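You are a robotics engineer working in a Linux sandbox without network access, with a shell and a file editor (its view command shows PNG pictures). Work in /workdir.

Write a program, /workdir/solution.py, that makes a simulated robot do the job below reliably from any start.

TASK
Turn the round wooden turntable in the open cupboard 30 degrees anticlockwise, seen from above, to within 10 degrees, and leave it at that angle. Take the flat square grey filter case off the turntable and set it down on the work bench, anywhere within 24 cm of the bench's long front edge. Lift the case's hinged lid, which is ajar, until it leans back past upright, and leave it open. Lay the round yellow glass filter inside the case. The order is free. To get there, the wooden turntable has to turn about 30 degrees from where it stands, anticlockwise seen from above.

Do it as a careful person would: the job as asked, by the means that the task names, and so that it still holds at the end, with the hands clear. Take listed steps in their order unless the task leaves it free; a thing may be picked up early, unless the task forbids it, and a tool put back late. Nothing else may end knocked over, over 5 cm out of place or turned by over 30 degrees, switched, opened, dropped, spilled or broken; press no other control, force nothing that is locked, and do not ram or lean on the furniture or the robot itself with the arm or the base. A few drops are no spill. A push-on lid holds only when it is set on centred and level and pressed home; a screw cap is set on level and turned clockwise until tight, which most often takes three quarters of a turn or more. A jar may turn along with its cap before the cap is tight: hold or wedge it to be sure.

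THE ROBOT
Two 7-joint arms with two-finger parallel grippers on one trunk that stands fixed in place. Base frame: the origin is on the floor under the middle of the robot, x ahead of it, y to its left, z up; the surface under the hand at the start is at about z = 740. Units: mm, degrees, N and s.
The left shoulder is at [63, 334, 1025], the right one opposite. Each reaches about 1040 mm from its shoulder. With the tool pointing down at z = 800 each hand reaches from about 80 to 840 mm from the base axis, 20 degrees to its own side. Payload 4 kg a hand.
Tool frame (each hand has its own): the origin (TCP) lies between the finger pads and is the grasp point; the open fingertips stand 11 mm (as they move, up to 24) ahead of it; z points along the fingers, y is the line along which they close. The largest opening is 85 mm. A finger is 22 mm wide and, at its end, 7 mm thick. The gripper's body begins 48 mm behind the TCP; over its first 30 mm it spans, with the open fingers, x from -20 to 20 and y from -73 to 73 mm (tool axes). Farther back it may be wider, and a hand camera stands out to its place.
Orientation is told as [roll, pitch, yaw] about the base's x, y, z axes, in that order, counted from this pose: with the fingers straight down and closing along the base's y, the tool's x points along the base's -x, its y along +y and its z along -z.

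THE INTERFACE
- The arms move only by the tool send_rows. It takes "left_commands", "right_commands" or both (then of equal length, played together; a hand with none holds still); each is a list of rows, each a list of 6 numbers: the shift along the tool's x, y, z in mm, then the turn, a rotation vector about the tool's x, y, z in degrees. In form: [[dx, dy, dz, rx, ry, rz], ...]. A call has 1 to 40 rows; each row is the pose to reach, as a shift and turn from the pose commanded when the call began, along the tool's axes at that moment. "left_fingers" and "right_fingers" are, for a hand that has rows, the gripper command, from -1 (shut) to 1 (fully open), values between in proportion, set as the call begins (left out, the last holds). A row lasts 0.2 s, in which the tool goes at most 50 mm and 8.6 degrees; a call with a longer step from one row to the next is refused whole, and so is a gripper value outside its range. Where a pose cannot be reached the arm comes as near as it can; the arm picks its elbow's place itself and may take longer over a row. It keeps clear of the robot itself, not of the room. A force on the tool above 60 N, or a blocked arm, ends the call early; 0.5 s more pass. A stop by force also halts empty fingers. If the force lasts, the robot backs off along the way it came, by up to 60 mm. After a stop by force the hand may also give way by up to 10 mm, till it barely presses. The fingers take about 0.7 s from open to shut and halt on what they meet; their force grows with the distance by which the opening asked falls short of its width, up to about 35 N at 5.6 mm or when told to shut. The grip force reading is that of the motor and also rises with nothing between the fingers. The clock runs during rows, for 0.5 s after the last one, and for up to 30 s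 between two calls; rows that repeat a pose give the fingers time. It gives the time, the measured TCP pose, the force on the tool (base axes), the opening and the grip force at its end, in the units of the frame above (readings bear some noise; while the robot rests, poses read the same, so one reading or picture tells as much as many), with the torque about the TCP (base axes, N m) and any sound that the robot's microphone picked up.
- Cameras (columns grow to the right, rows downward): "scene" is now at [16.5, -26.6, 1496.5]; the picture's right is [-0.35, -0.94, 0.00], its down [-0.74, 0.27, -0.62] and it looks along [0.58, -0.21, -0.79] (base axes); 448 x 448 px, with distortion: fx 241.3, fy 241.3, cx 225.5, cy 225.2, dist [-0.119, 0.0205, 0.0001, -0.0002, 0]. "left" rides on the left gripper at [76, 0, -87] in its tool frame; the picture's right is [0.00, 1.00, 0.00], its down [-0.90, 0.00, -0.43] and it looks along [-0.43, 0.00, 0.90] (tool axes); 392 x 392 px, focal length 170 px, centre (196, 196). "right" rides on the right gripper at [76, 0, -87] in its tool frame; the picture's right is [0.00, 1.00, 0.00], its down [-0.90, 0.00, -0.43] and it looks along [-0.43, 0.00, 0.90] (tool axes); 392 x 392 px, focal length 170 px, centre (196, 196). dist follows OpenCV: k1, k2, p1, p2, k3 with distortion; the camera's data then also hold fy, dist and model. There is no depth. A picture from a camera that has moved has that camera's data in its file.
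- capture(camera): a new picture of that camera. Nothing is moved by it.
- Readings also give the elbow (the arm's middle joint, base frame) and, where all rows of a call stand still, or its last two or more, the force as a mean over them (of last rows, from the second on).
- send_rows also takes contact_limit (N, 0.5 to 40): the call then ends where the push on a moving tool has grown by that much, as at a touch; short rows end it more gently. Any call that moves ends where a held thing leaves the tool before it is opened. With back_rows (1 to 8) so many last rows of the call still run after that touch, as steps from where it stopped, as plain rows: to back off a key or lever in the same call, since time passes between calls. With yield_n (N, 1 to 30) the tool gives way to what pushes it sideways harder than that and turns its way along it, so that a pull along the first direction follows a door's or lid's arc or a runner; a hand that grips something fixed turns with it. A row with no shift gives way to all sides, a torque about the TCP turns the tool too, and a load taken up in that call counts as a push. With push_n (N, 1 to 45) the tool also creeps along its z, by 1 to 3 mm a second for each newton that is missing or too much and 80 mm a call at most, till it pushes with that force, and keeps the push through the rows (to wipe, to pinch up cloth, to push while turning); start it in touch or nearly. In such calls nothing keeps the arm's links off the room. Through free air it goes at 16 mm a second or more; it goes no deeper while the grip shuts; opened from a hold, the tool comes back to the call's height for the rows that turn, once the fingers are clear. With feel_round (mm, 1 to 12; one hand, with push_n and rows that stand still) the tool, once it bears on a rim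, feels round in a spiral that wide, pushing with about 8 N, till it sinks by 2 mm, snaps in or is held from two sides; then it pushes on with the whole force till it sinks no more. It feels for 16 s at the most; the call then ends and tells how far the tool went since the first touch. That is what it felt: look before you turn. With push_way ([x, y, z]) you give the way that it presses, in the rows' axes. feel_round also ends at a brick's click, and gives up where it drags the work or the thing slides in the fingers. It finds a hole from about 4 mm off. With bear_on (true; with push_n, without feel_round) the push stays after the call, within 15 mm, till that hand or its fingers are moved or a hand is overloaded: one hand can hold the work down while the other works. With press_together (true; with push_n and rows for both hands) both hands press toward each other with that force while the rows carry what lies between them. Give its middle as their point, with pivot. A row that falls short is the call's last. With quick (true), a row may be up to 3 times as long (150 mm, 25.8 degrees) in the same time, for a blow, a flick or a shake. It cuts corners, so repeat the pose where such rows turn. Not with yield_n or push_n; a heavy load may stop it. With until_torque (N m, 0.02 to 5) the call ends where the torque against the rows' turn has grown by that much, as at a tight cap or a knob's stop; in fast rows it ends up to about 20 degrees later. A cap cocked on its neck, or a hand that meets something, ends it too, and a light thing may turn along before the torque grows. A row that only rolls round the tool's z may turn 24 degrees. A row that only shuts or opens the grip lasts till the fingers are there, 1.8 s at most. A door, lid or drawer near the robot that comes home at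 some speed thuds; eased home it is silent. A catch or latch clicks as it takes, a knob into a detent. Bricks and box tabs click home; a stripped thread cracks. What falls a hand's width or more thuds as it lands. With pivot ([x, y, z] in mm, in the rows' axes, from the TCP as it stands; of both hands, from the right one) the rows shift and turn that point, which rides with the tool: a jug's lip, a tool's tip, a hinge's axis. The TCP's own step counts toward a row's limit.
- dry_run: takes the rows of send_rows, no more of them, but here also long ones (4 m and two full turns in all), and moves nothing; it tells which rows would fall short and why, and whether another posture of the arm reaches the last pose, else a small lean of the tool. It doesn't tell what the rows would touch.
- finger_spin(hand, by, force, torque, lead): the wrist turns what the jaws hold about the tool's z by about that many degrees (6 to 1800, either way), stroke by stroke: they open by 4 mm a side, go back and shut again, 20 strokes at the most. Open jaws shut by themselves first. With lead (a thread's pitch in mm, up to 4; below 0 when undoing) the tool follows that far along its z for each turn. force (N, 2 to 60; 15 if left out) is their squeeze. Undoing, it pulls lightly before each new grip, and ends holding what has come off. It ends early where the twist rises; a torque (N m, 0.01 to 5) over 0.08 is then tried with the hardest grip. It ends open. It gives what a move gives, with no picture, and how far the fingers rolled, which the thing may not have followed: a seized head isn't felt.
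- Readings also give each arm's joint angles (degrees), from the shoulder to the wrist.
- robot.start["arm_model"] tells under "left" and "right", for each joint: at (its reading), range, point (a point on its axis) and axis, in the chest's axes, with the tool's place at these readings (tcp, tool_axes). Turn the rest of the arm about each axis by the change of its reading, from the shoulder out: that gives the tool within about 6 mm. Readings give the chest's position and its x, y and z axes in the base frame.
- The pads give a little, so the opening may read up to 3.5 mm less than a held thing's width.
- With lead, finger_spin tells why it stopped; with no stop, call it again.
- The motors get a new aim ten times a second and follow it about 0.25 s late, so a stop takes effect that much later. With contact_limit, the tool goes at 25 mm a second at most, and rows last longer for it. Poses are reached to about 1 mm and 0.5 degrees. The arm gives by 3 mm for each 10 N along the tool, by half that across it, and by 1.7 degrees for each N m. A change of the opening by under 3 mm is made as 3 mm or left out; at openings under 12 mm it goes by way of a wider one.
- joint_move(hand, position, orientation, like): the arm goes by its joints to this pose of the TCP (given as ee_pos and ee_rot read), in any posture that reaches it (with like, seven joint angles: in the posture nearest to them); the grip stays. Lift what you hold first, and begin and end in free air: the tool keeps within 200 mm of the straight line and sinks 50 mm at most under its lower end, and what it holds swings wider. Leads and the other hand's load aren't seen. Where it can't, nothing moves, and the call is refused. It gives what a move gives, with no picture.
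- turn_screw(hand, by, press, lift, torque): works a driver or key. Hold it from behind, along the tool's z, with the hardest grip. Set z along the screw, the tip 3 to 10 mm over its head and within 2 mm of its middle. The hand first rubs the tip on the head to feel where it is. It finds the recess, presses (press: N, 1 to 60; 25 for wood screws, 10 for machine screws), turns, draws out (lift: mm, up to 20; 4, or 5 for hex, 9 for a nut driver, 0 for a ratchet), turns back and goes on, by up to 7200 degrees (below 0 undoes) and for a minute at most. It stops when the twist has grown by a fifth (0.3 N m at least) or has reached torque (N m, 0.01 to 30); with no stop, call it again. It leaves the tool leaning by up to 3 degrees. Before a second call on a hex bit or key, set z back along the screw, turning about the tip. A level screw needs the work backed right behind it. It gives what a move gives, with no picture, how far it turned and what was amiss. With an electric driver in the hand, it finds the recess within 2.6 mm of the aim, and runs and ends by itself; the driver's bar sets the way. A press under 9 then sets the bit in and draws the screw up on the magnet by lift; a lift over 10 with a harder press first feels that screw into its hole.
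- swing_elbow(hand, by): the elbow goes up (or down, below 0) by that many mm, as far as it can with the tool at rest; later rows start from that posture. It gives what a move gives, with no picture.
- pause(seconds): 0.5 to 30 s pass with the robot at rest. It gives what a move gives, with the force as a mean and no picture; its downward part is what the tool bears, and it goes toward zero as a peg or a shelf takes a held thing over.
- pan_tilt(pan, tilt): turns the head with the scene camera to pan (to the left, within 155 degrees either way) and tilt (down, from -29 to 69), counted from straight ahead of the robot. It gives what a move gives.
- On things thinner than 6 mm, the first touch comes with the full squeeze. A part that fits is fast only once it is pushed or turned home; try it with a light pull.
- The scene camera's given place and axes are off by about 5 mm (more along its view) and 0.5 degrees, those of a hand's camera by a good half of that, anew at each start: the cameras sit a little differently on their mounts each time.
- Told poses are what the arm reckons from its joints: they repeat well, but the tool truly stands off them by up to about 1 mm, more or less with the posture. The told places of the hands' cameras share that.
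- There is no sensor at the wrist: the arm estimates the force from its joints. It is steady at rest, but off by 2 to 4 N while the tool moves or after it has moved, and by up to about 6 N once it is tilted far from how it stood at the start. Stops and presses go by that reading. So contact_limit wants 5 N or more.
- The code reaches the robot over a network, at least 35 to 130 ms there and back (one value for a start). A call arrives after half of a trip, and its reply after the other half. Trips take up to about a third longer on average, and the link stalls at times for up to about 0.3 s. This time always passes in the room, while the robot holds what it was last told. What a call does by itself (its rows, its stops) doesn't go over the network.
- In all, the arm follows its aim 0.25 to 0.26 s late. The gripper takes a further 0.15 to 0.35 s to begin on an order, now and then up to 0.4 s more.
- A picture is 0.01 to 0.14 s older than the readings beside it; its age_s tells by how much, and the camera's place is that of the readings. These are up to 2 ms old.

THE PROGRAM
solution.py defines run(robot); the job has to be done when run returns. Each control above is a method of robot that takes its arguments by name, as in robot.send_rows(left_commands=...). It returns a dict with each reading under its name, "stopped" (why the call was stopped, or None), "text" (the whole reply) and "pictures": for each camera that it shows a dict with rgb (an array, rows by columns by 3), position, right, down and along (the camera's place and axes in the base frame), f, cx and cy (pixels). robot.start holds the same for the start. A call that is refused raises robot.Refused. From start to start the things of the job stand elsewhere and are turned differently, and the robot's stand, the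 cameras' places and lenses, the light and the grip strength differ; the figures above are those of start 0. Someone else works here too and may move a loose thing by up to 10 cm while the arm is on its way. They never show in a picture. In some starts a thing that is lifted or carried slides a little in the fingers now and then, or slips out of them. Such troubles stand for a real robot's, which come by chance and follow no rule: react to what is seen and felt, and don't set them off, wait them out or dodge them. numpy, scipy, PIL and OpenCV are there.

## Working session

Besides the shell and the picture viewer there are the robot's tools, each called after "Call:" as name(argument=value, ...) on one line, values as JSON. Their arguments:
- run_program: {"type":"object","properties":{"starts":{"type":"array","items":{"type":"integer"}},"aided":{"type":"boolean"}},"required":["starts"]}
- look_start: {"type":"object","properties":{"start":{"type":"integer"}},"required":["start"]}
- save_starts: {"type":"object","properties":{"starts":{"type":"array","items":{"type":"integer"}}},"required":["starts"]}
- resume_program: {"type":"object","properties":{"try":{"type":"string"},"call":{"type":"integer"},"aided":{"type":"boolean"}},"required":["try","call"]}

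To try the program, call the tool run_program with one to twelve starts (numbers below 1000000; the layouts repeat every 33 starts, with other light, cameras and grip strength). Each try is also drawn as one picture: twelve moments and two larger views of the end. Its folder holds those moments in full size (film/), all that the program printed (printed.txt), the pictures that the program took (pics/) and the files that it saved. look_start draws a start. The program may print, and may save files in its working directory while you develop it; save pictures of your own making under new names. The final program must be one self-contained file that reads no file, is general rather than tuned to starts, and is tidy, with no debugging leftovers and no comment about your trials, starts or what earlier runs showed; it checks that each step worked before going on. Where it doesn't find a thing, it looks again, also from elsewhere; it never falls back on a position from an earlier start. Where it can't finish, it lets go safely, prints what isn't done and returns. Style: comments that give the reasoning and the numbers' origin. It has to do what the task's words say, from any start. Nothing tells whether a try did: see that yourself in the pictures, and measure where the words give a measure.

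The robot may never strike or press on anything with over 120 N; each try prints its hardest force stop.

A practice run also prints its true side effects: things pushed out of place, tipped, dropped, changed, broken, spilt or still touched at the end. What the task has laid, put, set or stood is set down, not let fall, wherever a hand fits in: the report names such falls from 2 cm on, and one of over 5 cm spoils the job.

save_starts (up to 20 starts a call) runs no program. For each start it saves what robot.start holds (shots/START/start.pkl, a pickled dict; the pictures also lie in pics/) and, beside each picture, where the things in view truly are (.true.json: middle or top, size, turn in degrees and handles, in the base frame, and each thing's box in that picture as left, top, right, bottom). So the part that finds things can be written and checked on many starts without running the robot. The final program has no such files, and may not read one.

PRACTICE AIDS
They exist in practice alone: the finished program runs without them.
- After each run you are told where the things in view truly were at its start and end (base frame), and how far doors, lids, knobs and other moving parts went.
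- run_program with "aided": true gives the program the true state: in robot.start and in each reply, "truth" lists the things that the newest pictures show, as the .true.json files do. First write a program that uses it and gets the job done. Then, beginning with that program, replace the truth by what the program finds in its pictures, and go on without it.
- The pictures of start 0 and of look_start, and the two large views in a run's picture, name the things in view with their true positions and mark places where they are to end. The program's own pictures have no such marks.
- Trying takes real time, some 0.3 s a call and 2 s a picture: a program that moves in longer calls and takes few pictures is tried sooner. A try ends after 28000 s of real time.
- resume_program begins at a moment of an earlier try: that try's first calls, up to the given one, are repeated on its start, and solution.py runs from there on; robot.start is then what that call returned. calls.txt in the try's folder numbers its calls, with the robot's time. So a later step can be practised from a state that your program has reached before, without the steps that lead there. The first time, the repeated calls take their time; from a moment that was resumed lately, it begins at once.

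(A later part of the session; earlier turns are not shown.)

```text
truly, at the end (base frame, mm): wooden turntable middle [910.0, -190.0, 973.0], turned to 29.0 degrees (shut 0.0, open 360.0); grey filter case middle [347.0, -258.0, 747.0], turned -164.0 degrees; bench front strip top [315.0, 0.0, 740.0], turned -90.0 degrees; grey filter case lid middle [367.0, -329.0, 798.0], turned to 117.7 degrees (shut 0.0, open 125.0); yellow filter middle [348.0, -261.0, 747.0], turned -117.0 degrees; grey filter case top [347.0, -259.0, 743.0], turned -164.0 degrees; ultra-wide lens front cap middle [480.0, -70.0, 799.0], turned -115.0 degrees; ultra-wide lens focus ring middle [480.0, -70.0, 787.0], turned to 0.0 degrees (shut 0.0, open 120.0); ultra-wide lens middle [480.0, -70.0, 771.0], turned -115.0 degrees; ultra-wide lens aperture ring middle [480.0, -70.0, 760.0], turned to 0.0 degrees (shut 0.0, open 51.0); right cupboard door middle [646.0, -455.0, 990.0], turned to 128.0 degrees (shut 0.0, open 128.0); wide-angle lens front cap middle [482.0, 68.0, 841.0], turned -70.0 degrees; reportage lens front cap middle [572.0, 0.0, 829.0], turned -82.0 degrees; wide-angle lens focus ring middle [482.0, 68.0, 804.0], turned to 0.0 degrees (shut 0.0, open 120.0); reportage lens focus ring middle [572.0, 0.0, 799.0], turned to 0.0 degrees (shut 0.0, open 120.0); wide-angle lens middle [482.0, 68.0, 792.0], turned -70.0 degrees
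truly, parts that move: wooden turntable turns from 0 (shut) to 360 (open) degrees: -0 at the start, -0 to 29 on the way, 29 at the end; grey filter case lid turns from 0 (shut) to 125 (open) degrees: 24.6 at the start, 22.4 to 117.9 on the way, 117.7 at the end; cupboard wing latch turns from 0 (shut) to 90 (open) degrees: 90 at the start, 90 to 90 on the way, 90 at the end; right cupboard door turns from 0 (shut) to 128 (open) degrees: 128 at the start, 128 to 128 on the way, 128 at the end; wide-angle lens focus ring turns from 0 (shut) to 120 (open) degrees: 0 at the start, 0 to 0 on the way, 0 at the end; telephoto lens aperture ring turns from 0 (shut) to 51 (open) degrees: 0 at the start, 0 to 0 on the way, 0 at the end; portrait lens focus ring turns from 0 (shut) to 120 (open) degrees: 0 at the start, 0 to 0 on the way, 0 at the end; telephoto lens focus ring turns from 0 (shut) to 120 (open) degrees: 0 at the start, 0 to 0 on the way, 0 at the end
Done: turntable at 30 degrees, lid at 118 degrees.

start 181: the program ran to its end; ended at 1739 s after 252 calls; force stops 0; side effects: filter case tipped; picture: runs/038_start181/film.png
truly, at the start (base frame, mm): wooden turntable middle [910.0, -190.0, 973.0], turned to -0.0 degrees (shut 0.0, open 360.0); grey filter case middle [832.0, -114.0, 990.0], turned 45.0 degrees; bench front strip top [315.0, 0.0, 740.0], turned -90.0 degrees; grey filter case lid middle [828.0, -110.0, 1020.0], turned to 24.6 degrees (shut 0.0, open 125.0); yellow filter middle [360.0, 55.0, 743.0], turned -128.0 degrees; grey filter case top [831.0, -113.0, 986.0], turned 45.0 degrees; wide-angle lens front cap middle [482.0, 68.0, 841.0], turned -70.0 degrees; wide-angle lens focus ring middle [482.0, 68.0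, 804.0], turned to 0.0 degrees (shut 0.0, open 120.0); wide-angle lens middle [482.0, 68.0, 792.0], turned -70.0 degrees
truly, at the end (base frame, mm): wooden turntable middle [910.0, -190.0, 973.0], turned to 29.3 degrees (shut 0.0, open 360.0); grey filter case middle [338.0, -275.0, 788.0], turned 6.0 degrees; bench front strip top [315.0, 0.0, 740.0], turned -90.0 degrees; grey filter case lid middle [340.0, -302.0, 791.0], turned to 20.3 degrees (shut 0.0, open 125.0); yellow filter middle [360.0, 55.0, 743.0], turned -128.0 degrees; grey filter case top [337.0, -271.0, 789.0], turned 6.0 degrees; ultra-wide lens front cap middle [480.0, -70.0, 799.0], turned -115.0 degrees; ultra-wide lens focus ring middle [480.0, -70.0, 787.0], turned to 0.0 degrees (shut 0.0, open 120.0); ultra-wide lens middle [480.0, -70.0, 771.0], turned -115.0 degrees; ultra-wide lens aperture ring middle [480.0, -70.0, 760.0], turned to 0.0 degrees (shut 0.0, open 51.0); right cupboard door middle [646.0, -455.0, 990.0], turned to 128.0 degrees (shut 0.0, open 128.0); wide-angle lens front cap middle [482.0, 68.0, 841.0], turned -70.0 degrees; reportage lens front cap middle [572.0, 0.0, 829.0], turned -82.0 degrees; wide-angle lens focus ring middle [482.0, 68.0, 804.0], turned to 0.0 degrees (shut 0.0, open 120.0); reportage lens focus ring middle [572.0, 0.0, 799.0], turned to 0.0 degrees (shut 0.0, open 120.0); wide-angle lens middle [482.0, 68.0, 792.0], turned -70.0 degrees
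truly, parts that move: wooden turntable turns from 0 (shut) to 360 (open) degrees: -0 at the start, -14.2 to 29.3 on the way, 29.3 at the end; grey filter case lid turns from 0 (shut) to 125 (open) degrees: 24.6 at the start, 20.3 to 24.6 on the way, 20.3 at the end; wide-angle lens focus ring turns from 0 (shut) to 120 (open) degrees: 0 at the start, 0 to 0 on the way, 0 at the end; right cupboard door turns from 0 (shut) to 128 (open) degrees: 128 at the start, 128 to 128 on the way, 128 at the end; cupboard wing latch turns from 0 (shut) to 90 (open) degrees: 90 at the start, 90 to 90 on the way, 90 at the end; left cupboard door turns from 0 (shut) to 125 (open) degrees: 0 at the start, 0 to 0 on the way, 0 at the end; macro lens aperture ring turns from 0 (shut) to 60 (open) degrees: 0 at the start, 0 to 0 on the way, 0 at the end; macro lens focus ring turns from 0 (shut) to 120 (open) degrees: 0 at the start, 0 to 0 on the way, 0 at the end
setting the case on the bench: stopped in row 4 (right hand): the held thing left the tool; the commanded pose is now the measured one
setting the case on the bench: the case is nowhere to be seen
setting the case on the bench: the case is nowhere to be seen
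setting the case on the bench: the case is nowhere to be seen
setting the case on the bench: the case is nowhere to be seen
setting the case on the bench: the case is nowhere to be seen
Not done: setting the case on the bench, opening the lid, laying the filter in the case

start 188: the program ran to its end; ended at 276 s after 110 calls; force stops 0; side effects: none; picture: runs/038_start188/film.png
truly, at the start (base frame, mm): wooden turntable middle [910.0, -190.0, 973.0], turned to -0.0 degrees (shut 0.0, open 360.0); grey filter case middle [848.0, -123.0, 990.0], turned -4.0 degrees; bench front strip top [315.0, 0.0, 740.0], turned -90.0 degrees; grey filter case lid middle [848.0, -118.0, 1020.0], turned to 24.6 degrees (shut 0.0, open 125.0); yellow filter middle [221.0, 22.0, 743.0], turned 168.0 degrees; grey filter case top [848.0, -122.0, 986.0], turned -4.0 degrees; wide-angle lens front cap middle [482.0, 68.0, 841.0], turned -70.0 degrees; wide-angle lens focus ring middle [482.0, 68.0, 804.0], turned to 0.0 degrees (shut 0.0, open 120.0); cupboard wing latch middle [540.0, -545.0, 1172.0], turned to 90.0 degrees (shut 0.0, open 90.0); wide-angle lens middle [482.0, 68.0, 792.0], turned -70.0 degrees; reportage lens front cap middle [572.0, 0.0, 829.0], turned -82.0 degrees; ultra-wide lens front cap middle [480.0, -70.0, 799.0], turned -115.0 degrees
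truly, at the end (base frame, mm): wooden turntable middle [910.0, -190.0, 973.0], turned to 30.2 degrees (shut 0.0, open 360.0); grey filter case middle [344.0, -139.0, 747.0], turned -60.0 degrees; bench front strip top [315.0, 0.0, 740.0], turned -90.0 degrees; grey filter case lid middle [407.0, -103.0, 798.0], turned to 118.0 degrees (shut 0.0, open 125.0); yellow filter middle [347.0, -139.0, 747.0], turned 168.0 degrees; grey filter case top [345.0, -139.0, 743.0], turned -60.0 degrees; ultra-wide lens front cap middle [480.0, -70.0, 799.0], turned -115.0 degrees; ultra-wide lens focus ring middle [480.0, -70.0, 787.0], turned to 0.0 degrees (shut 0.0, open 120.0); ultra-wide lens middle [480.0, -70.0, 771.0], turned -115.0 degrees; right cupboard door middle [646.0, -455.0, 990.0], turned to 128.0 degrees (shut 0.0, open 128.0); wide-angle lens front cap middle [482.0, 68.0, 841.0], turned -70.0 degrees; reportage lens front cap middle [572.0, 0.0, 829.0], turned -82.0 degrees; wide-angle lens focus ring middle [482.0, 68.0, 804.0], turned to 0.0 degrees (shut 0.0, open 120.0); reportage lens focus ring middle [572.0, 0.0, 799.0], turned to 0.0 degrees (shut 0.0, open 120.0); wide-angle lens middle [482.0, 68.0, 792.0], turned -70.0 degrees; reportage lens middle [572.0, 0.0, 786.0], turned -82.0 degrees
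truly, parts that move: wooden turntable turns from 0 (shut) to 360 (open) degrees: -0 at the start, -0 to 30.2 on the way, 30.2 at the end; grey filter case lid turns from 0 (shut) to 125 (open) degrees: 24.6 at the start, 23.8 to 118 on the way, 118 at the end; wide-angle lens focus ring turns from 0 (shut) to 120 (open) degrees: 0 at the start, 0 to 0 on the way, 0 at the end; cupboard wing latch turns from 0 (shut) to 90 (open) degrees: 90 at the start, 90 to 90 on the way, 90 at the end; right cupboard door turns from 0 (shut) to 128 (open) degrees: 128 at the start, 128 to 128 on the way, 128 at the end; telephoto lens aperture ring turns from 0 (shut) to 51 (open) degrees: 0 at the start, 0 to 0 on the way, 0 at the end; telephoto lens focus ring turns from 0 (shut) to 120 (open) degrees: 0 at the start, 0 to 0 on the way, 0 at the end; portrait lens focus ring turns from 0 (shut) to 120 (open) degrees: 0 at the start, 0 to 0 on the way, 0 at the end
Done: turntable at 30 degrees, lid at 117 degrees.

start 196: the program ran to its end; ended at 224 s after 98 calls; force stops 0; side effects: none; picture: runs/038_start196/film.png
truly, at the start (base frame, mm): wooden turntable middle [960.0, -190.0, 973.0], turned to -0.0 degrees (shut 0.0, open 360.0); grey filter case middle [896.0, -121.0, 990.0], turned -85.0 degrees; bench front strip top [365.0, 0.0, 740.0], turned -90.0 degrees; grey filter case lid middle [901.0, -121.0, 1020.0], turned to 24.6 degrees (shut 0.0, open 125.0); yellow filter middle [405.0, 62.0, 743.0], turned -3.0 degrees; grey filter case top [897.0, -121.0, 986.0], turned -85.0 degrees; wide-angle lens front cap middle [532.0, 68.0, 841.0], turned -70.0 degrees; right cupboard door middle [696.0, -455.0, 990.0], turned to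 128.0 degrees (shut 0.0, open 128.0)
truly, at the end (base frame, mm): wooden turntable middle [960.0, -190.0, 973.0], turned to 29.2 degrees (shut 0.0, open 360.0); grey filter case middle [402.0, -257.0, 747.0], turned -165.0 degrees; bench front strip top [365.0, 0.0, 740.0], turned -90.0 degrees; grey filter case lid middle [420.0, -328.0, 798.0], turned to 118.1 degrees (shut 0.0, open 125.0); yellow filter middle [402.0, -260.0, 747.0], turned -3.0 degrees; grey filter case top [402.0, -258.0, 743.0], turned -165.0 degrees; ultra-wide lens front cap middle [530.0, -70.0, 799.0], turned -115.0 degrees; ultra-wide lens focus ring middle [530.0, -70.0, 787.0], turned to 0.0 degrees (shut 0.0, open 120.0); ultra-wide lens middle [530.0, -70.0, 771.0], turned -115.0 degrees; right cupboard door middle [696.0, -455.0, 990.0], turned to 128.0 degrees (shut 0.0, open 128.0); wide-angle lens front cap middle [532.0, 68.0, 841.0], turned -70.0 degrees; reportage lens front cap middle [622.0, 0.0, 829.0], turned -82.0 degrees; reportage lens focus ring middle [622.0, 0.0, 799.0], turned to 0.0 degrees (shut 0.0, open 120.0); wide-angle lens focus ring middle [532.0, 68.0, 804.0], turned to 0.0 degrees (shut 0.0, open 120.0); wide-angle lens middle [532.0, 68.0, 792.0], turned -70.0 degrees; reportage lens middle [622.0, 0.0, 786.0], turned -82.0 degrees
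truly, parts that move: wooden turntable turns from 0 (shut) to 360 (open) degrees: -0 at the start, -0 to 29.2 on the way, 29.2 at the end; grey filter case lid turns from 0 (shut) to 125 (open) degrees: 24.6 at the start, 23.5 to 118.2 on the way, 118.1 at the end; right cupboard door turns from 0 (shut) to 128 (open) degrees: 128 at the start, 128 to 128 on the way, 128 at the end; cupboard wing latch turns from 0 (shut) to 90 (open) degrees: 90 at the start, 90 to 90 on the way, 90 at the end; macro lens aperture ring turns from 0 (shut) to 60 (open) degrees: 0 at the start, 0 to 0 on the way, 0 at the end; macro lens focus ring turns from 0 (shut) to 120 (open) degrees: 0 at the start, 0 to 0 on the way, 0 at the end; portrait lens focus ring turns from 0 (shut) to 120 (open) degrees: 0 at the start, 0 to 0 on the way, 0 at the end; left cupboard door turns from 0 (shut) to 125 (open) degrees: 0 at the start, 0 to 0 on the way, 0 at the end
Done: turntable at 29 degrees, lid at 122 degrees.

start 197: the program ran to its end; ended at 333 s after 139 calls; force stops 0; side effects: none; picture: runs/038_start197/film.png
truly, at the start (base frame, mm): wooden turntable middle [910.0, -190.0, 973.0], turned to -0.0 degrees (shut 0.0, open 360.0); grey filter case middle [844.0, -119.0, 990.0], turned -56.0 degrees; bench front strip top [315.0, 0.0, 740.0], turned -90.0 degrees; grey filter case lid middle [848.0, -116.0, 1020.0], turned to 24.6 degrees (shut 0.0, open 125.0); yellow filter middle [360.0, 64.0, 743.0], turned 110.0 degrees; grey filter case top [845.0, -118.0, 986.0], turned -56.0 degrees; wide-angle lens front cap middle [482.0, 68.0, 841.0], turned -70.0 degrees; cupboard wing latch middle [540.0, -545.0, 1172.0], turned to 90.0 degrees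 (shut 0.0, open 90.0); ultra-wide lens front cap middle [480.0, -70.0, 799.0], turned -115.0 degrees
truly, at the end (base frame, mm): wooden turntable middle [910.0, -190.0, 973.0], turned to 29.1 degrees (shut 0.0, open 360.0); grey filter case middle [356.0, -261.0, 747.0], turned -179.0 degrees; bench front strip top [315.0, 0.0, 740.0], turned -90.0 degrees; grey filter case lid middle [357.0, -334.0, 798.0], turned to 118.3 degrees (shut 0.0, open 125.0); yellow filter middle [355.0, -262.0, 747.0], turned 150.0 degrees; grey filter case top [356.0, -261.0, 743.0], turned -179.0 degrees; ultra-wide lens front cap middle [480.0, -70.0, 799.0], turned -115.0 degrees; ultra-wide lens focus ring middle [480.0, -70.0, 787.0], turned to 0.0 degrees (shut 0.0, open 120.0); ultra-wide lens middle [480.0, -70.0, 771.0], turned -115.0 degrees; ultra-wide lens aperture ring middle [480.0, -70.0, 760.0], turned to 0.0 degrees (shut 0.0, open 51.0); right cupboard door middle [646.0, -455.0, 990.0], turned to 128.0 degrees (shut 0.0, open 128.0); wide-angle lens front cap middle [482.0, 68.0, 841.0], turned -70.0 degrees; reportage lens front cap middle [572.0, 0.0, 829.0], turned -82.0 degrees; wide-angle lens focus ring middle [482.0, 68.0, 804.0], turned to 0.0 degrees (shut 0.0, open 120.0); reportage lens focus ring middle [572.0, 0.0, 799.0], turned to 0.0 degrees (shut 0.0, open 120.0); wide-angle lens middle [482.0, 68.0, 792.0], turned -70.0 degrees
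truly, parts that move: wooden turntable turns from 0 (shut) to 360 (open) degrees: -0 at the start, -0 to 29.1 on the way, 29.1 at the end; grey filter case lid turns from 0 (shut) to 125 (open) degrees: 24.6 at the start, 18.4 to 118.3 on the way, 118.3 at the end; cupboard wing latch turns from 0 (shut) to 90 (open) degrees: 90 at the start, 90 to 90 on the way, 90 at the end; right cupboard door turns from 0 (shut) to 128 (open) degrees: 128 at the start, 128 to 128 on the way, 128 at the end; telephoto lens aperture ring turns from 0 (shut) to 51 (open) degrees: 0 at the start, 0 to 0 on the way, 0 at the end; portrait lens focus ring turns from 0 (shut) to 120 (open) degrees: 0 at the start, 0 to 0 on the way, 0 at the end; telephoto lens focus ring turns from 0 (shut) to 120 (open) degrees: 0 at the start, 0 to 0 on the way, 0 at the end; macro lens aperture ring turns from 0 (shut) to 60 (open) degrees: 0 at the start, 0 to 0 on the way, 0 at the end
setting the case on the bench: stopped in row 14 (right hand): the held thing left the tool; the commanded pose is now the measured one
Done: turntable at 28 degrees, lid at 121 degrees.

start 165: the program ran to its end; ended at 215 s after 93 calls; force stops 0; side effects: none; picture: runs/038_start165/film.png
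truly, at the start (base frame, mm): wooden turntable middle [910.0, -190.0, 973.0], turned to -0.0 degrees (shut 0.0, open 360.0); grey filter case middle [834.0, -85.0, 990.0], turned -135.0 degrees; bench front strip top [315.0, 0.0, 740.0], turned -90.0 degrees; grey filter case lid middle [838.0, -88.0, 1020.0], turned to 24.6 degrees (shut 0.0, open 125.0); yellow filter middle [250.0, 65.0, 743.0], turned 54.0 degrees; grey filter case top [835.0, -85.0, 986.0], turned -135.0 degrees; wide-angle lens front cap middle [482.0, 68.0, 841.0], turned -70.0 degrees; cupboard wing latch middle [540.0, -545.0, 1172.0], turned to 90.0 degrees (shut 0.0, open 90.0); wide-angle lens focus ring middle [482.0, 68.0, 804.0], turned to 0.0 degrees (shut 0.0, open 120.0); wide-angle lens middle [482.0, 68.0, 792.0], turned -70.0 degrees; reportage lens front cap middle [572.0, 0.0, 829.0], turned -82.0 degrees; ultra-wide lens front cap middle [480.0, -70.0, 799.0], turned -115.0 degrees
truly, at the end (base frame, mm): wooden turntable middle [910.0, -190.0, 973.0], turned to 28.8 degrees (shut 0.0, open 360.0); grey filter case middle [355.0, -257.0, 747.0], turned -180.0 degrees; bench front strip top [315.0, 0.0, 740.0], turned -90.0 degrees; grey filter case lid middle [355.0, -330.0, 797.0], turned to 118.6 degrees (shut 0.0, open 125.0); yellow filter middle [354.0, -260.0, 747.0], turned 54.0 degrees; grey filter case top [355.0, -258.0, 743.0], turned -180.0 degrees; ultra-wide lens front cap middle [480.0, -70.0, 799.0], turned -115.0 degrees; ultra-wide lens focus ring middle [480.0, -70.0, 787.0], turned to 0.0 degrees (shut 0.0, open 120.0); ultra-wide lens middle [480.0, -70.0, 771.0], turned -115.0 degrees; ultra-wide lens aperture ring middle [480.0, -70.0, 760.0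], turned to 0.0 degrees (shut 0.0, open 51.0); right cupboard door middle [646.0, -455.0, 990.0], turned to 128.0 degrees (shut 0.0, open 128.0); wide-angle lens front cap middle [482.0, 68.0, 841.0], turned -70.0 degrees; reportage lens front cap middle [572.0, 0.0, 829.0], turned -82.0 degrees; wide-angle lens focus ring middle [482.0, 68.0, 804.0], turned to 0.0 degrees (shut 0.0, open 120.0); reportage lens focus ring middle [572.0, 0.0, 799.0], turned to 0.0 degrees (shut 0.0, open 120.0); wide-angle lens middle [482.0, 68.0, 792.0], turned -70.0 degrees
truly, parts that move: wooden turntable turns from 0 (shut) to 360 (open) degrees: -0 at the start, -0 to 28.8 on the way, 28.8 at the end; grey filter case lid turns from 0 (shut) to 125 (open) degrees: 24.6 at the start, 24 to 118.6 on the way, 118.6 at the end; cupboard wing latch turns from 0 (shut) to 90 (open) degrees: 90 at the start, 90 to 90 on the way, 90 at the end; wide-angle lens focus ring turns from 0 (shut) to 120 (open) degrees: 0 at the start, 0 to 0 on the way, 0 at the end; right cupboard door turns from 0 (shut) to 128 (open) degrees: 128 at the start, 128 to 128 on the way, 128 at the end; telephoto lens aperture ring turns from 0 (shut) to 51 (open) degrees: 0 at the start, 0 to 0 on the way, 0 at the end; portrait lens focus ring turns from 0 (shut) to 120 (open) degrees: 0 at the start, 0 to 0 on the way, 0 at the end; macro lens aperture ring turns from 0 (shut) to 60 (open) degrees: 0 at the start, 0 to 0 on the way, 0 at the end
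Done: turntable at 30 degrees, lid at 122 degrees.

start 168: the program ran to its end; ended at 229 s after 98 calls; force stops 0; side effects: none; picture: runs/038_start168/film.png
truly, at the start (base frame, mm): wooden turntable middle [960.0, -190.0, 973.0], turned to -0.0 degrees (shut 0.0, open 360.0); grey filter case middle [884.0, -85.0, 990.0], turned -135.0 degrees; bench front strip top [365.0, 0.0, 740.0], turned -90.0 degrees; grey filter case lid middle [888.0, -88.0, 1020.0], turned to 24.6 degrees (shut 0.0, open 125.0); yellow filter middle [336.0, 115.0, 743.0], turned -27.0 degrees; grey filter case top [885.0, -85.0, 986.0], turned -135.0 degrees; wide-angle lens front cap middle [532.0, 68.0, 841.0], turned -70.0 degrees; wide-angle lens focus ring middle [532.0, 68.0, 804.0], turned to 0.0 degrees (shut 0.0, open 120.0)
truly, at the end (base frame, mm): wooden turntable middle [960.0, -190.0, 973.0], turned to 31.6 degrees (shut 0.0, open 360.0); grey filter case middle [400.0, -260.0, 747.0], turned 180.0 degrees; bench front strip top [365.0, 0.0, 740.0], turned -90.0 degrees; grey filter case lid middle [400.0, -334.0, 798.0], turned to 118.1 degrees (shut 0.0, open 125.0); yellow filter middle [399.0, -262.0, 747.0], turned -27.0 degrees; grey filter case top [400.0, -261.0, 743.0], turned 180.0 degrees; ultra-wide lens front cap middle [530.0, -70.0, 799.0], turned -115.0 degrees; ultra-wide lens focus ring middle [530.0, -70.0, 787.0], turned to 0.0 degrees (shut 0.0, open 120.0); ultra-wide lens middle [530.0, -70.0, 771.0], turned -115.0 degrees; ultra-wide lens aperture ring middle [530.0, -70.0, 760.0], turned to 0.0 degrees (shut 0.0, open 51.0); right cupboard door middle [696.0, -455.0, 990.0], turned to 128.0 degrees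 (shut 0.0, open 128.0); wide-angle lens front cap middle [532.0, 68.0, 841.0], turned -70.0 degrees; reportage lens front cap middle [622.0, 0.0, 829.0], turned -82.0 degrees; wide-angle lens focus ring middle [532.0, 68.0, 804.0], turned to 0.0 degrees (shut 0.0, open 120.0); reportage lens focus ring middle [622.0, 0.0, 799.0], turned to 0.0 degrees (shut 0.0, open 120.0); wide-angle lens middle [532.0, 68.0, 792.0], turned -70.0 degrees
truly, parts that move: wooden turntable turns from 0 (shut) to 360 (open) degrees: -0 at the start, -0 to 31.6 on the way, 31.6 at the end; grey filter case lid turns from 0 (shut) to 125 (open) degrees: 24.6 at the start, 23.6 to 118.2 on the way, 118.1 at the end; wide-angle lens focus ring turns from 0 (shut) to 120 (open) degrees: 0 at the start, 0 to 0 on the way, 0 at the end; right cupboard door turns from 0 (shut) to 128 (open) degrees: 128 at the start, 128 to 128 on the way, 128 at the end; cupboard wing latch turns from 0 (shut) to 90 (open) degrees: 90 at the start, 90 to 90 on the way, 90 at the end; left cupboard door turns from 0 (shut) to 125 (open) degrees: 0 at the start, 0 to 0 on the way, 0 at the end; macro lens aperture ring turns from 0 (shut) to 60 (open) degrees: 0 at the start, 0 to 0 on the way, 0 at the end; macro lens focus ring turns from 0 (shut) to 120 (open) degrees: 0 at the start, 0 to 0 on the way, 0 at the end
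Done: turntable at 31 degrees, lid at 120 degrees.

start 174: the program ran to its end; ended at 208 s after 93 calls; force stops 0; side effects: none; picture: runs/038_start174/film.png
truly, at the start (base frame, mm): wooden turntable middle [910.0, -140.0, 973.0], turned to -0.0 degrees (shut 0.0, open 360.0); grey filter case middle [834.0, -35.0, 990.0], turned -135.0 degrees; bench front strip top [315.0, 50.0, 740.0], turned -90.0 degrees; grey filter case lid middle [838.0, -38.0, 1020.0], turned to 24.6 degrees (shut 0.0, open 125.0); yellow filter middle [285.0, 156.0, 743.0], turned 175.0 degrees; grey filter case top [835.0, -35.0, 986.0], turned -135.0 degrees; wide-angle lens front cap middle [482.0, 118.0, 841.0], turned -70.0 degrees; wide-angle lens focus ring middle [482.0, 118.0, 804.0], turned to 0.0 degrees (shut 0.0, open 120.0); wide-angle lens middle [482.0, 118.0, 792.0], turned -70.0 degrees; right cupboard door middle [646.0, -405.0, 990.0], turned to 128.0 degrees (shut 0.0, open 128.0)
truly, at the end (base frame, mm): wooden turntable middle [910.0, -140.0, 973.0], turned to 29.2 degrees (shut 0.0, open 360.0); grey filter case middle [354.0, -257.0, 747.0], turned 179.0 degrees; bench front strip top [315.0, 50.0, 740.0], turned -90.0 degrees; grey filter case lid middle [354.0, -330.0, 798.0], turned to 117.8 degrees (shut 0.0, open 125.0); yellow filter middle [353.0, -259.0, 747.0], turned 175.0 degrees; grey filter case top [354.0, -258.0, 743.0], turned 179.0 degrees; ultra-wide lens front cap middle [480.0, -20.0, 799.0], turned -115.0 degrees; right cupboard door middle [646.0, -405.0, 990.0], turned to 128.0 degrees (shut 0.0, open 128.0); ultra-wide lens focus ring middle [480.0, -20.0, 787.0], turned to 0.0 degrees (shut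 0.0, open 120.0); ultra-wide lens middle [480.0, -20.0, 771.0], turned -115.0 degrees; ultra-wide lens aperture ring middle [480.0, -20.0, 760.0], turned to 0.0 degrees (shut 0.0, open 51.0); reportage lens front cap middle [572.0, 50.0, 829.0], turned -82.0 degrees; camera battery middle [506.0, -541.0, 750.0], turned -70.0 degrees; wide-angle lens front cap middle [482.0, 118.0, 841.0], turned -70.0 degrees
truly, parts that move: wooden turntable turns from 0 (shut) to 360 (open) degrees: -0 at the start, -0 to 29.2 on the way, 29.2 at the end; grey filter case lid turns from 0 (shut) to 125 (open) degrees: 24.6 at the start, 24.3 to 118.3 on the way, 117.8 at the end; wide-angle lens focus ring turns from 0 (shut) to 120 (open) degrees: 0 at the start, 0 to 0 on the way, 0 at the end; right cupboard door turns from 0 (shut) to 128 (open) degrees: 128 at the start, 128 to 128 on the way, 128 at the end; cupboard wing latch turns from 0 (shut) to 90 (open) degrees: 90 at the start, 90 to 90 on the way, 90 at the end; telephoto lens aperture ring turns from 0 (shut) to 51 (open) degrees: 0 at the start, 0 to 0 on the way, 0 at the end; telephoto lens focus ring turns from 0 (shut) to 120 (open) degrees: 0 at the start, 0 to 0 on the way, 0 at the end; portrait lens focus ring turns from 0 (shut) to 120 (open) degrees: 0 at the start, 0 to 0 on the way, 0 at the end
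Done: turntable at 28 degrees, lid at 120 degrees.

start 190: the program ran to its end; ended at 226 s after 102 calls; force stops 0; side effects: none; picture: runs/038_start190/film.png
truly, at the start (base frame, mm): wooden turntable middle [910.0, -240.0, 973.0], turned to -0.0 degrees (shut 0.0, open 360.0); grey filter case middle [834.0, -135.0, 990.0], turned -135.0 degrees; bench front strip top [315.0, -50.0, 740.0], turned -90.0 degrees; grey filter case lid middle [838.0, -138.0, 1020.0], turned to 24.6 degrees (shut 0.0, open 125.0); yellow filter middle [371.0, 10.0, 743.0], turned 104.0 degrees; grey filter case top [835.0, -135.0, 986.0], turned -135.0 degrees; wide-angle lens front cap middle [482.0, 18.0, 841.0], turned -70.0 degrees; wide-angle lens focus ring middle [482.0, 18.0, 804.0], turned to 0.0 degrees (shut 0.0, open 120.0); wide-angle lens middle [482.0, 18.0, 792.0], turned -70.0 degrees; cupboard wing latch middle [540.0, -595.0, 1172.0], turned to 90.0 degrees (shut 0.0, open 90.0); reportage lens front cap middle [572.0, -50.0, 829.0], turned -82.0 degrees
truly, at the end (base frame, mm): wooden turntable middle [910.0, -240.0, 973.0], turned to 28.9 degrees (shut 0.0, open 360.0); grey filter case middle [355.0, -258.0, 747.0], turned -180.0 degrees; bench front strip top [315.0, -50.0, 740.0], turned -90.0 degrees; grey filter case lid middle [355.0, -331.0, 798.0], turned to 117.8 degrees (shut 0.0, open 125.0); yellow filter middle [355.0, -261.0, 747.0], turned -166.0 degrees; grey filter case top [355.0, -259.0, 743.0], turned -180.0 degrees; ultra-wide lens front cap middle [480.0, -120.0, 799.0], turned -115.0 degrees; ultra-wide lens focus ring middle [480.0, -120.0, 787.0], turned to 0.0 degrees (shut 0.0, open 120.0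); ultra-wide lens middle [480.0, -120.0, 771.0], turned -115.0 degrees; ultra-wide lens aperture ring middle [480.0, -120.0, 760.0], turned to 0.0 degrees (shut 0.0, open 51.0); wide-angle lens front cap middle [482.0, 18.0, 841.0], turned -70.0 degrees; reportage lens front cap middle [572.0, -50.0, 829.0], turned -82.0 degrees; wide-angle lens focus ring middle [482.0, 18.0, 804.0], turned to 0.0 degrees (shut 0.0, open 120.0); wide-angle lens middle [482.0, 18.0, 792.0], turned -70.0 degrees; reportage lens focus ring middle [572.0, -50.0, 799.0], turned to 0.0 degrees (shut 0.0, open 120.0); reportage lens middle [572.0, -50.0, 786.0], turned -82.0 degrees
truly, parts that move: wooden turntable turns from 0 (shut) to 360 (open) degrees: -0 at the start, -0 to 28.9 on the way, 28.9 at the end; grey filter case lid turns from 0 (shut) to 125 (open) degrees: 24.6 at the start, 24.5 to 117.9 on the way, 117.8 at the end; wide-angle lens focus ring turns from 0 (shut) to 120 (open) degrees: 0 at the start, 0 to 0 on the way, 0 at the end; cupboard wing latch turns from 0 (shut) to 90 (open) degrees: 90 at the start, 90 to 90 on the way, 90 at the end; right cupboard door turns from 0 (shut) to 128 (open) degrees: 128 at the start, 128 to 128 on the way, 128 at the end; ultra-wide lens focus ring turns from 0 (shut) to 120 (open) degrees: 0 at the start, 0 to 0 on the way, 0 at the end; reportage lens focus ring turns from 0 (shut) to 120 (open) degrees: 0 at the start, 0 to 0 on the way, 0 at the end; left cupboard door turns from 0 (shut) to 125 (open) degrees: 0 at the start, 0 to 0 on the way, 0 at the end
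Done: turntable at 29 degrees, lid at 123 degrees.
```

View /workdir/runs/038_start181/film.png

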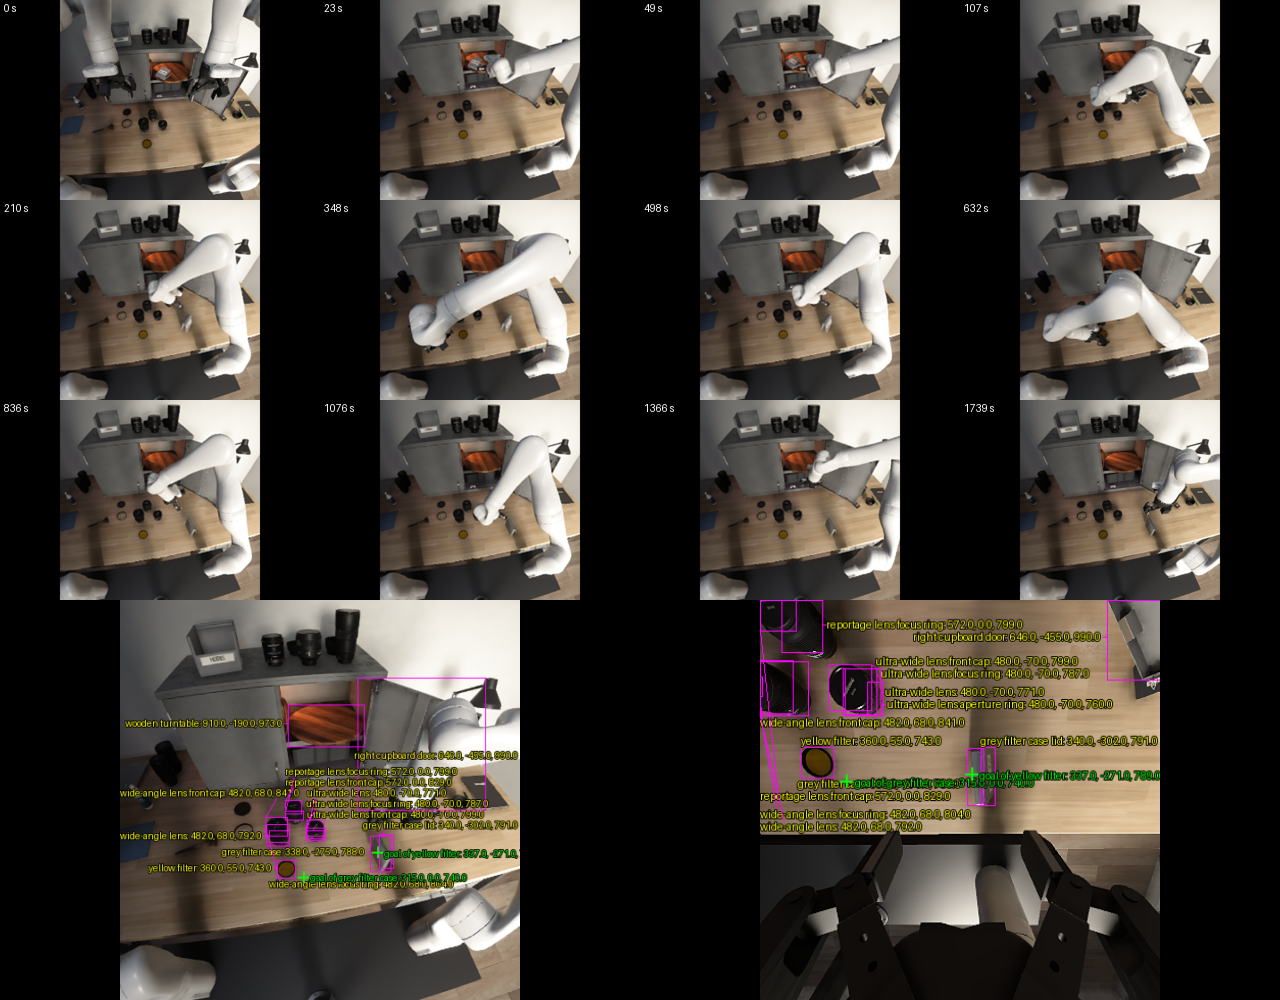

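View /workdir/runs/038_start176/film.png

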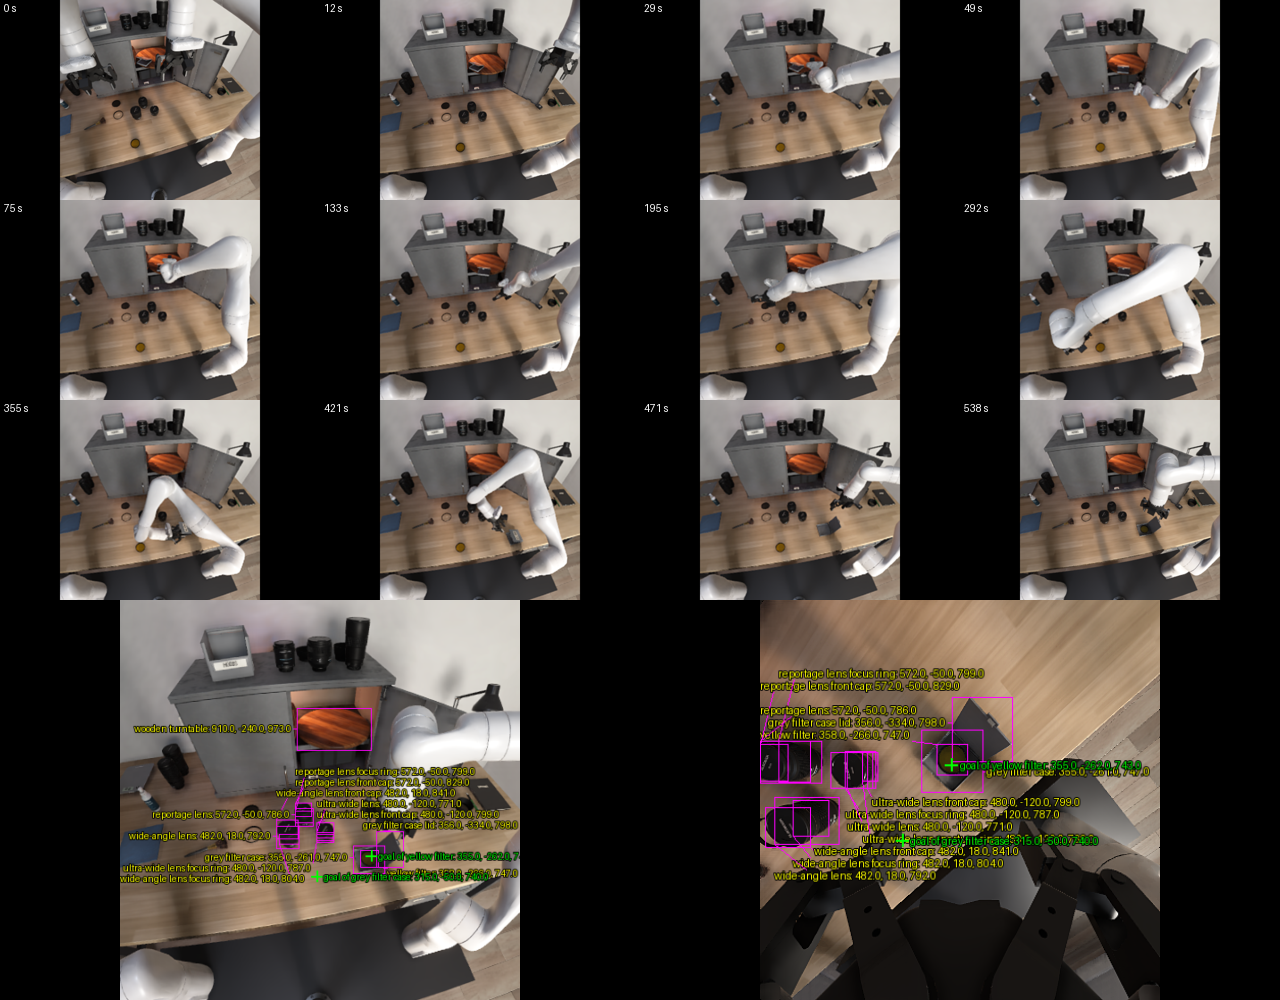

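```bash
cd /workdir && ls runs/038_start181 runs/038_start181/pics | head -80; sed -n 30,90p runs/038_start181/calls.txt | cut -c1-200
```

```text
runs/038_start181:
calls.txt
film
film.png
pics
printed.txt
solution.py

runs/038_start181/pics:
000_left.json
000_left.png
000_right.json
000_right.png
000_scene.json
000_scene.png
004_right.json
004_right.png
006_scene.json
006_scene.png
013_right.json
013_right.png
028_right.json
028_right.png
035_right.json
035_right.png
037_right.json
037_right.png
040_right.json
040_right.png
053_right.json
053_right.png
056_right.json
056_right.png
061_right.json
061_right.png
066_right.json
066_right.png
071_right.json
071_right.png
077_right.json
077_right.png
084_right.json
084_right.png
087_right.json
087_right.png
091_right.json
091_right.png
095_right.json
095_right.png
100_right.json
100_right.png
103_right.json
103_right.png
108_right.json
108_right.png
113_right.json
113_right.png
119_right.json
119_right.png
125_right.json
125_right.png
132_right.json
132_right.png
135_right.json
135_right.png
138_right.json
138_right.png
142_right.json
142_right.png
147_right.json
147_right.png
150_right.json
150_right.png
154_right.json
154_right.png
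159_right.json
159_right.png
164_right.json
164_right.png
171_right.json
30 95.6 s capture
31 97.1 s send_rows
32 98.3 s send_rows
33 106.9 s send_rows
34 108.2 s send_rows
35 109.3 s send_rows
36 110.9 s send_rows
37 112.9 s send_rows
38 114.1 s joint_move
39 115.9 s joint_move
40 117.4 s joint_move
41 117.5 s capture
42 147.9 s joint_move
43 148.0 s capture
44 178.6 s joint_move
45 179.8 s joint_move
46 181.7 s joint_move
47 181.8 s capture
48 210.3 s joint_move
49 212.0 s joint_move
50 214.0 s joint_move
51 214.1 s capture
52 241.1 s joint_move
53 244.2 s joint_move
54 247.1 s joint_move
55 247.2 s capture
56 278.0 s joint_move
57 280.1 s joint_move
58 282.1 s joint_move
59 285.2 s joint_move
60 285.3 s capture
61 312.5 s joint_move
62 314.6 s joint_move
63 316.7 s joint_move
64 319.2 s joint_move
65 321.5 s joint_move
66 321.6 s capture
67 348.2 s joint_move
68 348.3 s capture
69 373.6 s joint_move
70 376.0 s joint_move
71 376.1 s capture
72 402.2 s joint_move
73 404.6 s joint_move
74 404.6 s capture
75 433.0 s joint_move
76 436.0 s joint_move
77 437.5 s joint_move
78 437.6 s capture
79 467.3 s joint_move
80 467.4 s capture
81 497.7 s joint_move
82 498.8 s joint_move
83 500.5 s joint_move
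84 500.6 s capture
85 529.6 s joint_move
86 531.5 s joint_move
87 533.5 s joint_move
88 533.5 s capture
89 563.0 s joint_move
90 565.5 s joint_move
```

```bash
cd /workdir && cat dev/u9.py; python - <<'E'
from PIL import Image
ims=[Image.open(f'runs/038_start181/pics/{n}_right.png').resize((588,588),Image.LANCZOS) for n in ('040','053','056','061','066','071')]
W=Image.new('RGB',(588*3,588*2))
for i,m in enumerate(ims): W.paste(m,(588*(i%3),588*(i//3)))
W.save('v/a.png')
E
cat dev/mkresume.py; cat dev/src/x_dbg.py; ls dev dev/src
```

```text
import sys; sys.path.insert(0,'dev')
from common import *
run=sys.argv[1]; idx=list(map(int,sys.argv[2].split(',')))
R=list(records(run)); ims=[]
for i in idx:
    im=Image.fromarray(np.asarray(R[i]['pic']['rgb'],np.uint8)); ImageDraw.Draw(im).text((3,3),f"{i} {R[i]['tag']}",fill=(0,255,255)); ims.append(im)
sheet(ims,min(len(ims),4))
"""mkresume.py RUN LAYOUT x y [extra.py]: solution.py that goes on from the end of a QUICK injection run."""
import sys,subprocess,base64,zlib; sys.path.insert(0,'dev')
from common import *
run,n=sys.argv[1],int(sys.argv[2]); R=list(records(run)); j=offline_job(n)
st=j.robot.start; st={k:v for k,v in st.items() if k!='truth'}; st['pictures']={k:st['pictures'][k] for k in ('left','right')}
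for p in st['pictures'].values(): p['rgb']=cv2.imencode('.jpg',np.asarray(p['rgb'],np.uint8),[1,92])[1].tobytes()
import re; g=float(re.search(r'grain_direction (\S+)',open(f'runs/{run}/log.txt').read())[1])
blob=base64.b64encode(zlib.compress(pickle.dumps(dict(st=st,mount=[m.tolist() for m in R[-1]['mount']],top=j.top.tolist(),F=j.filter.tolist(),g=g,at=list(map(float,sys.argv[3:5]))))))
subprocess.run('dev/build.sh dbg',shell=True)
open('solution.py','a').write(f'''
import pickle,zlib,base64
_B=pickle.loads(zlib.decompress(base64.b64decode({blob!r})))
for _p in _B['st']['pictures'].values(): _p['rgb']=cv2.imdecode(np.frombuffer(_p['rgb'],np.uint8),1)
_K=Kinematics.__init__
Kinematics.__init__=lambda s,start,side:_K(s,start if 'arm_model' in start else _B['st'],side)
def _survey(j):
    print('arm_model' in j.robot.start)
    j.mount=Pose(*map(np.array,_B['mount'])); top=np.array(_B['top']); j.note_table(top); j.edge=top[0]-720; j.note_filter(np.array(_B['F']))
    j.room['idle arm']=j.idle_arm.solids(); j.first_grain,j.turned=_B['g'],30
    j.room['clutter']=[clutter_solid([View(p) for p in _B['st']['pictures'].values()],np.array([j.edge+15,-500,744]),np.array([top[0]-160,450,890]),j.filter)]
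    j.note_case(Case(upright([*_B['at'],740],165),25)); j.fallen=True
Job.survey=_survey
'''+(open(sys.argv[5]).read() if len(sys.argv)>5 else ''))

_run = run
def run(robot):
    import contextlib,traceback,pickle,time,sys,io
    np.set_printoptions(precision=1,suppress=True,linewidth=200)
    G=globals(); data=[]; K={}; S={}; t0=time.process_time(); out=sys.stdout; notes=[]
    def tr(d):
        for t in d.get('truth',[]): K[t['name']+('_top' if 'top' in t else '')]=t
    tr(robot.start)
    def fmt(x):
        if isinstance(x,Case): return f'Case({x.pose.p} f{x.facing:.1f} l{x.lid:.1f})'
        if isinstance(x,Pose): return f'Pose({x.p})'
        if isinstance(x,Plan): return f'Plan({x.way[0].p} z{x.way[0].R[:,2]} q{x.posture.round()} sp{x.spare:.0f})'
        if isinstance(x,tuple): return ' '.join(map(fmt,x))
        if isinstance(x,(float,np.floating)): return f'{x:.2f}'
        return str(x)[:150]
    def trace(owner,name,extra=None):
        f=owner[name] if isinstance(owner,dict) else getattr(owner,name)
        def g(*a,**k):
            r=f(*a,**k); print(f'  [{time.process_time()-t0:.0f}]',name,fmt(r),extra(*a,**k) if extra else ''); return r
        owner.__setitem__(name,g) if isinstance(owner,dict) else setattr(owner,name,g)
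    for n in ('camera_mount','search_case','fit_turntable','grain_direction','find_filter','find_bench_edge'): trace(G,n)
    st=lambda a,*_,**k:f"t{a.reading['clock']} {a.pose.p} gap {a.gap} F{a.reading[a.side+'_wrist_force']} q{a.posture.round()} {a.reading.get('sound','')}"
    trace(Arm,'plan'); trace(Arm,'travel',st); trace(Arm,'feel',st); trace(Arm,'lower')
    cc=Job.confirm_case; fc=G['fit_case']
    def cc2(j,*w):
        trace(G,'fit_case')
        try: return cc(j,*w)
        finally: G['fit_case']=fc
    Job.confirm_case=cc2
    for n in ('handy_angle','plan_carrying'): trace(Job,n)
    trace(Job,'look_at_table',lambda j,*a,**k:f'turned {j.turned:.1f}')
    init=Job.__init__
    def init2(j,r): init(j,r); S['job']=j
    Job.__init__=init2
    class R:
        def __getattr__(s,n): return getattr(robot,n)
        def joint_move(s,**k):
            a=S['job'].arm; t=a.reading['clock']
            try: d=robot.joint_move(**k)
            except robot.Refused as e:
                print('  [] JM REFUSED',np.round(k['position']),'from',a.posture.round(),'like',np.round(k['like'])); raise
            q=np.array(d['right_joint angles']); print('  [] JM',np.round(k['position']),'like',np.round(k['like']),'off',(q-k['like']).round(),'dt',round(d['clock']-t,1),'FAR' if np.abs(q-k['like']).max()>15 else '')
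            return d
        def capture(s,camera):
            d=robot.capture(camera=camera); tr(d); j=S['job']
            tag='/'.join(f.name for f in traceback.extract_stack()[-5:-1] if f.name!='g')
            data.append(dict(tag=tag,cam=camera,pic=d['pictures'][camera],truth=dict(K),p=j.arm.pose.p,R=j.arm.pose.R,gap=j.arm.gap,mount=j.mount and (j.mount.p,j.mount.R)))
            g=lambda n,*k:[K[n].get(a) for a in k] if n in K else ''
            print('PIC',len(data)-1,tag,g('wooden turntable','centre','now'),g('grey filter case','centre','yaw','tilt'),g('grey filter case lid','now'),g('yellow filter','centre','tilt'))
            return d
    with open('log.txt','w') as f, contextlib.redirect_stdout(f):
        try: _run(R())
        except Exception: traceback.print_exc(file=f)
    pickle.dump(data,open('data.pkl','wb'))
    print(''.join(l for l in open('log.txt') if not l.startswith(('  [','PIC')))[-1500:])
dev:
F.sh
build.sh
cam.py
common.py
e1.py
e2.py
e3.py
e4.py
e5.py
ed.py
final_candidate_1.py
kin.py
landings.py
last.sh
lg.sh
lib0.py
lint.py
mimic.py
mkresume.py
mont.py
mounts.pkl
scan.py
src
src_018
src_020
src_024
src_028
src_032
sum.sh
t1.py
t10.py
t11.py
t12.py
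t13.py
t14.py
t2.py
t3.py
t4.py
t5.py
t6.py
t7.py
t8.py
t9.py
t_ba.py
t_ba2.py
t_cover.py
t_fmap.py
t_goal.py
t_land.py
t_plan.py
t_plan2.py
t_plan3.py
t_plan4.py
t_plan5.py
t_route.py
u1.py
u10.py
u11.py
u12.py
u13.py
u14.py
u15.py
u16.py
u17.py
u18.py
u19.py
u2.py
u20.py
u21.py
u22.py
u23.py
u3.py
u4.py
u5.py
u6.py
u7.py
u8.py
u9.py

dev/src:
10_geometry.py
20_vision.py
30_things.py
35_bench.py
40_room.py
50_arm.py
60_ways.py
70_job.py
x_collect.py
x_dbg.py
x_drop.py
x_fdrop.py
x_log.py
x_shut.py
x_watch.py
```

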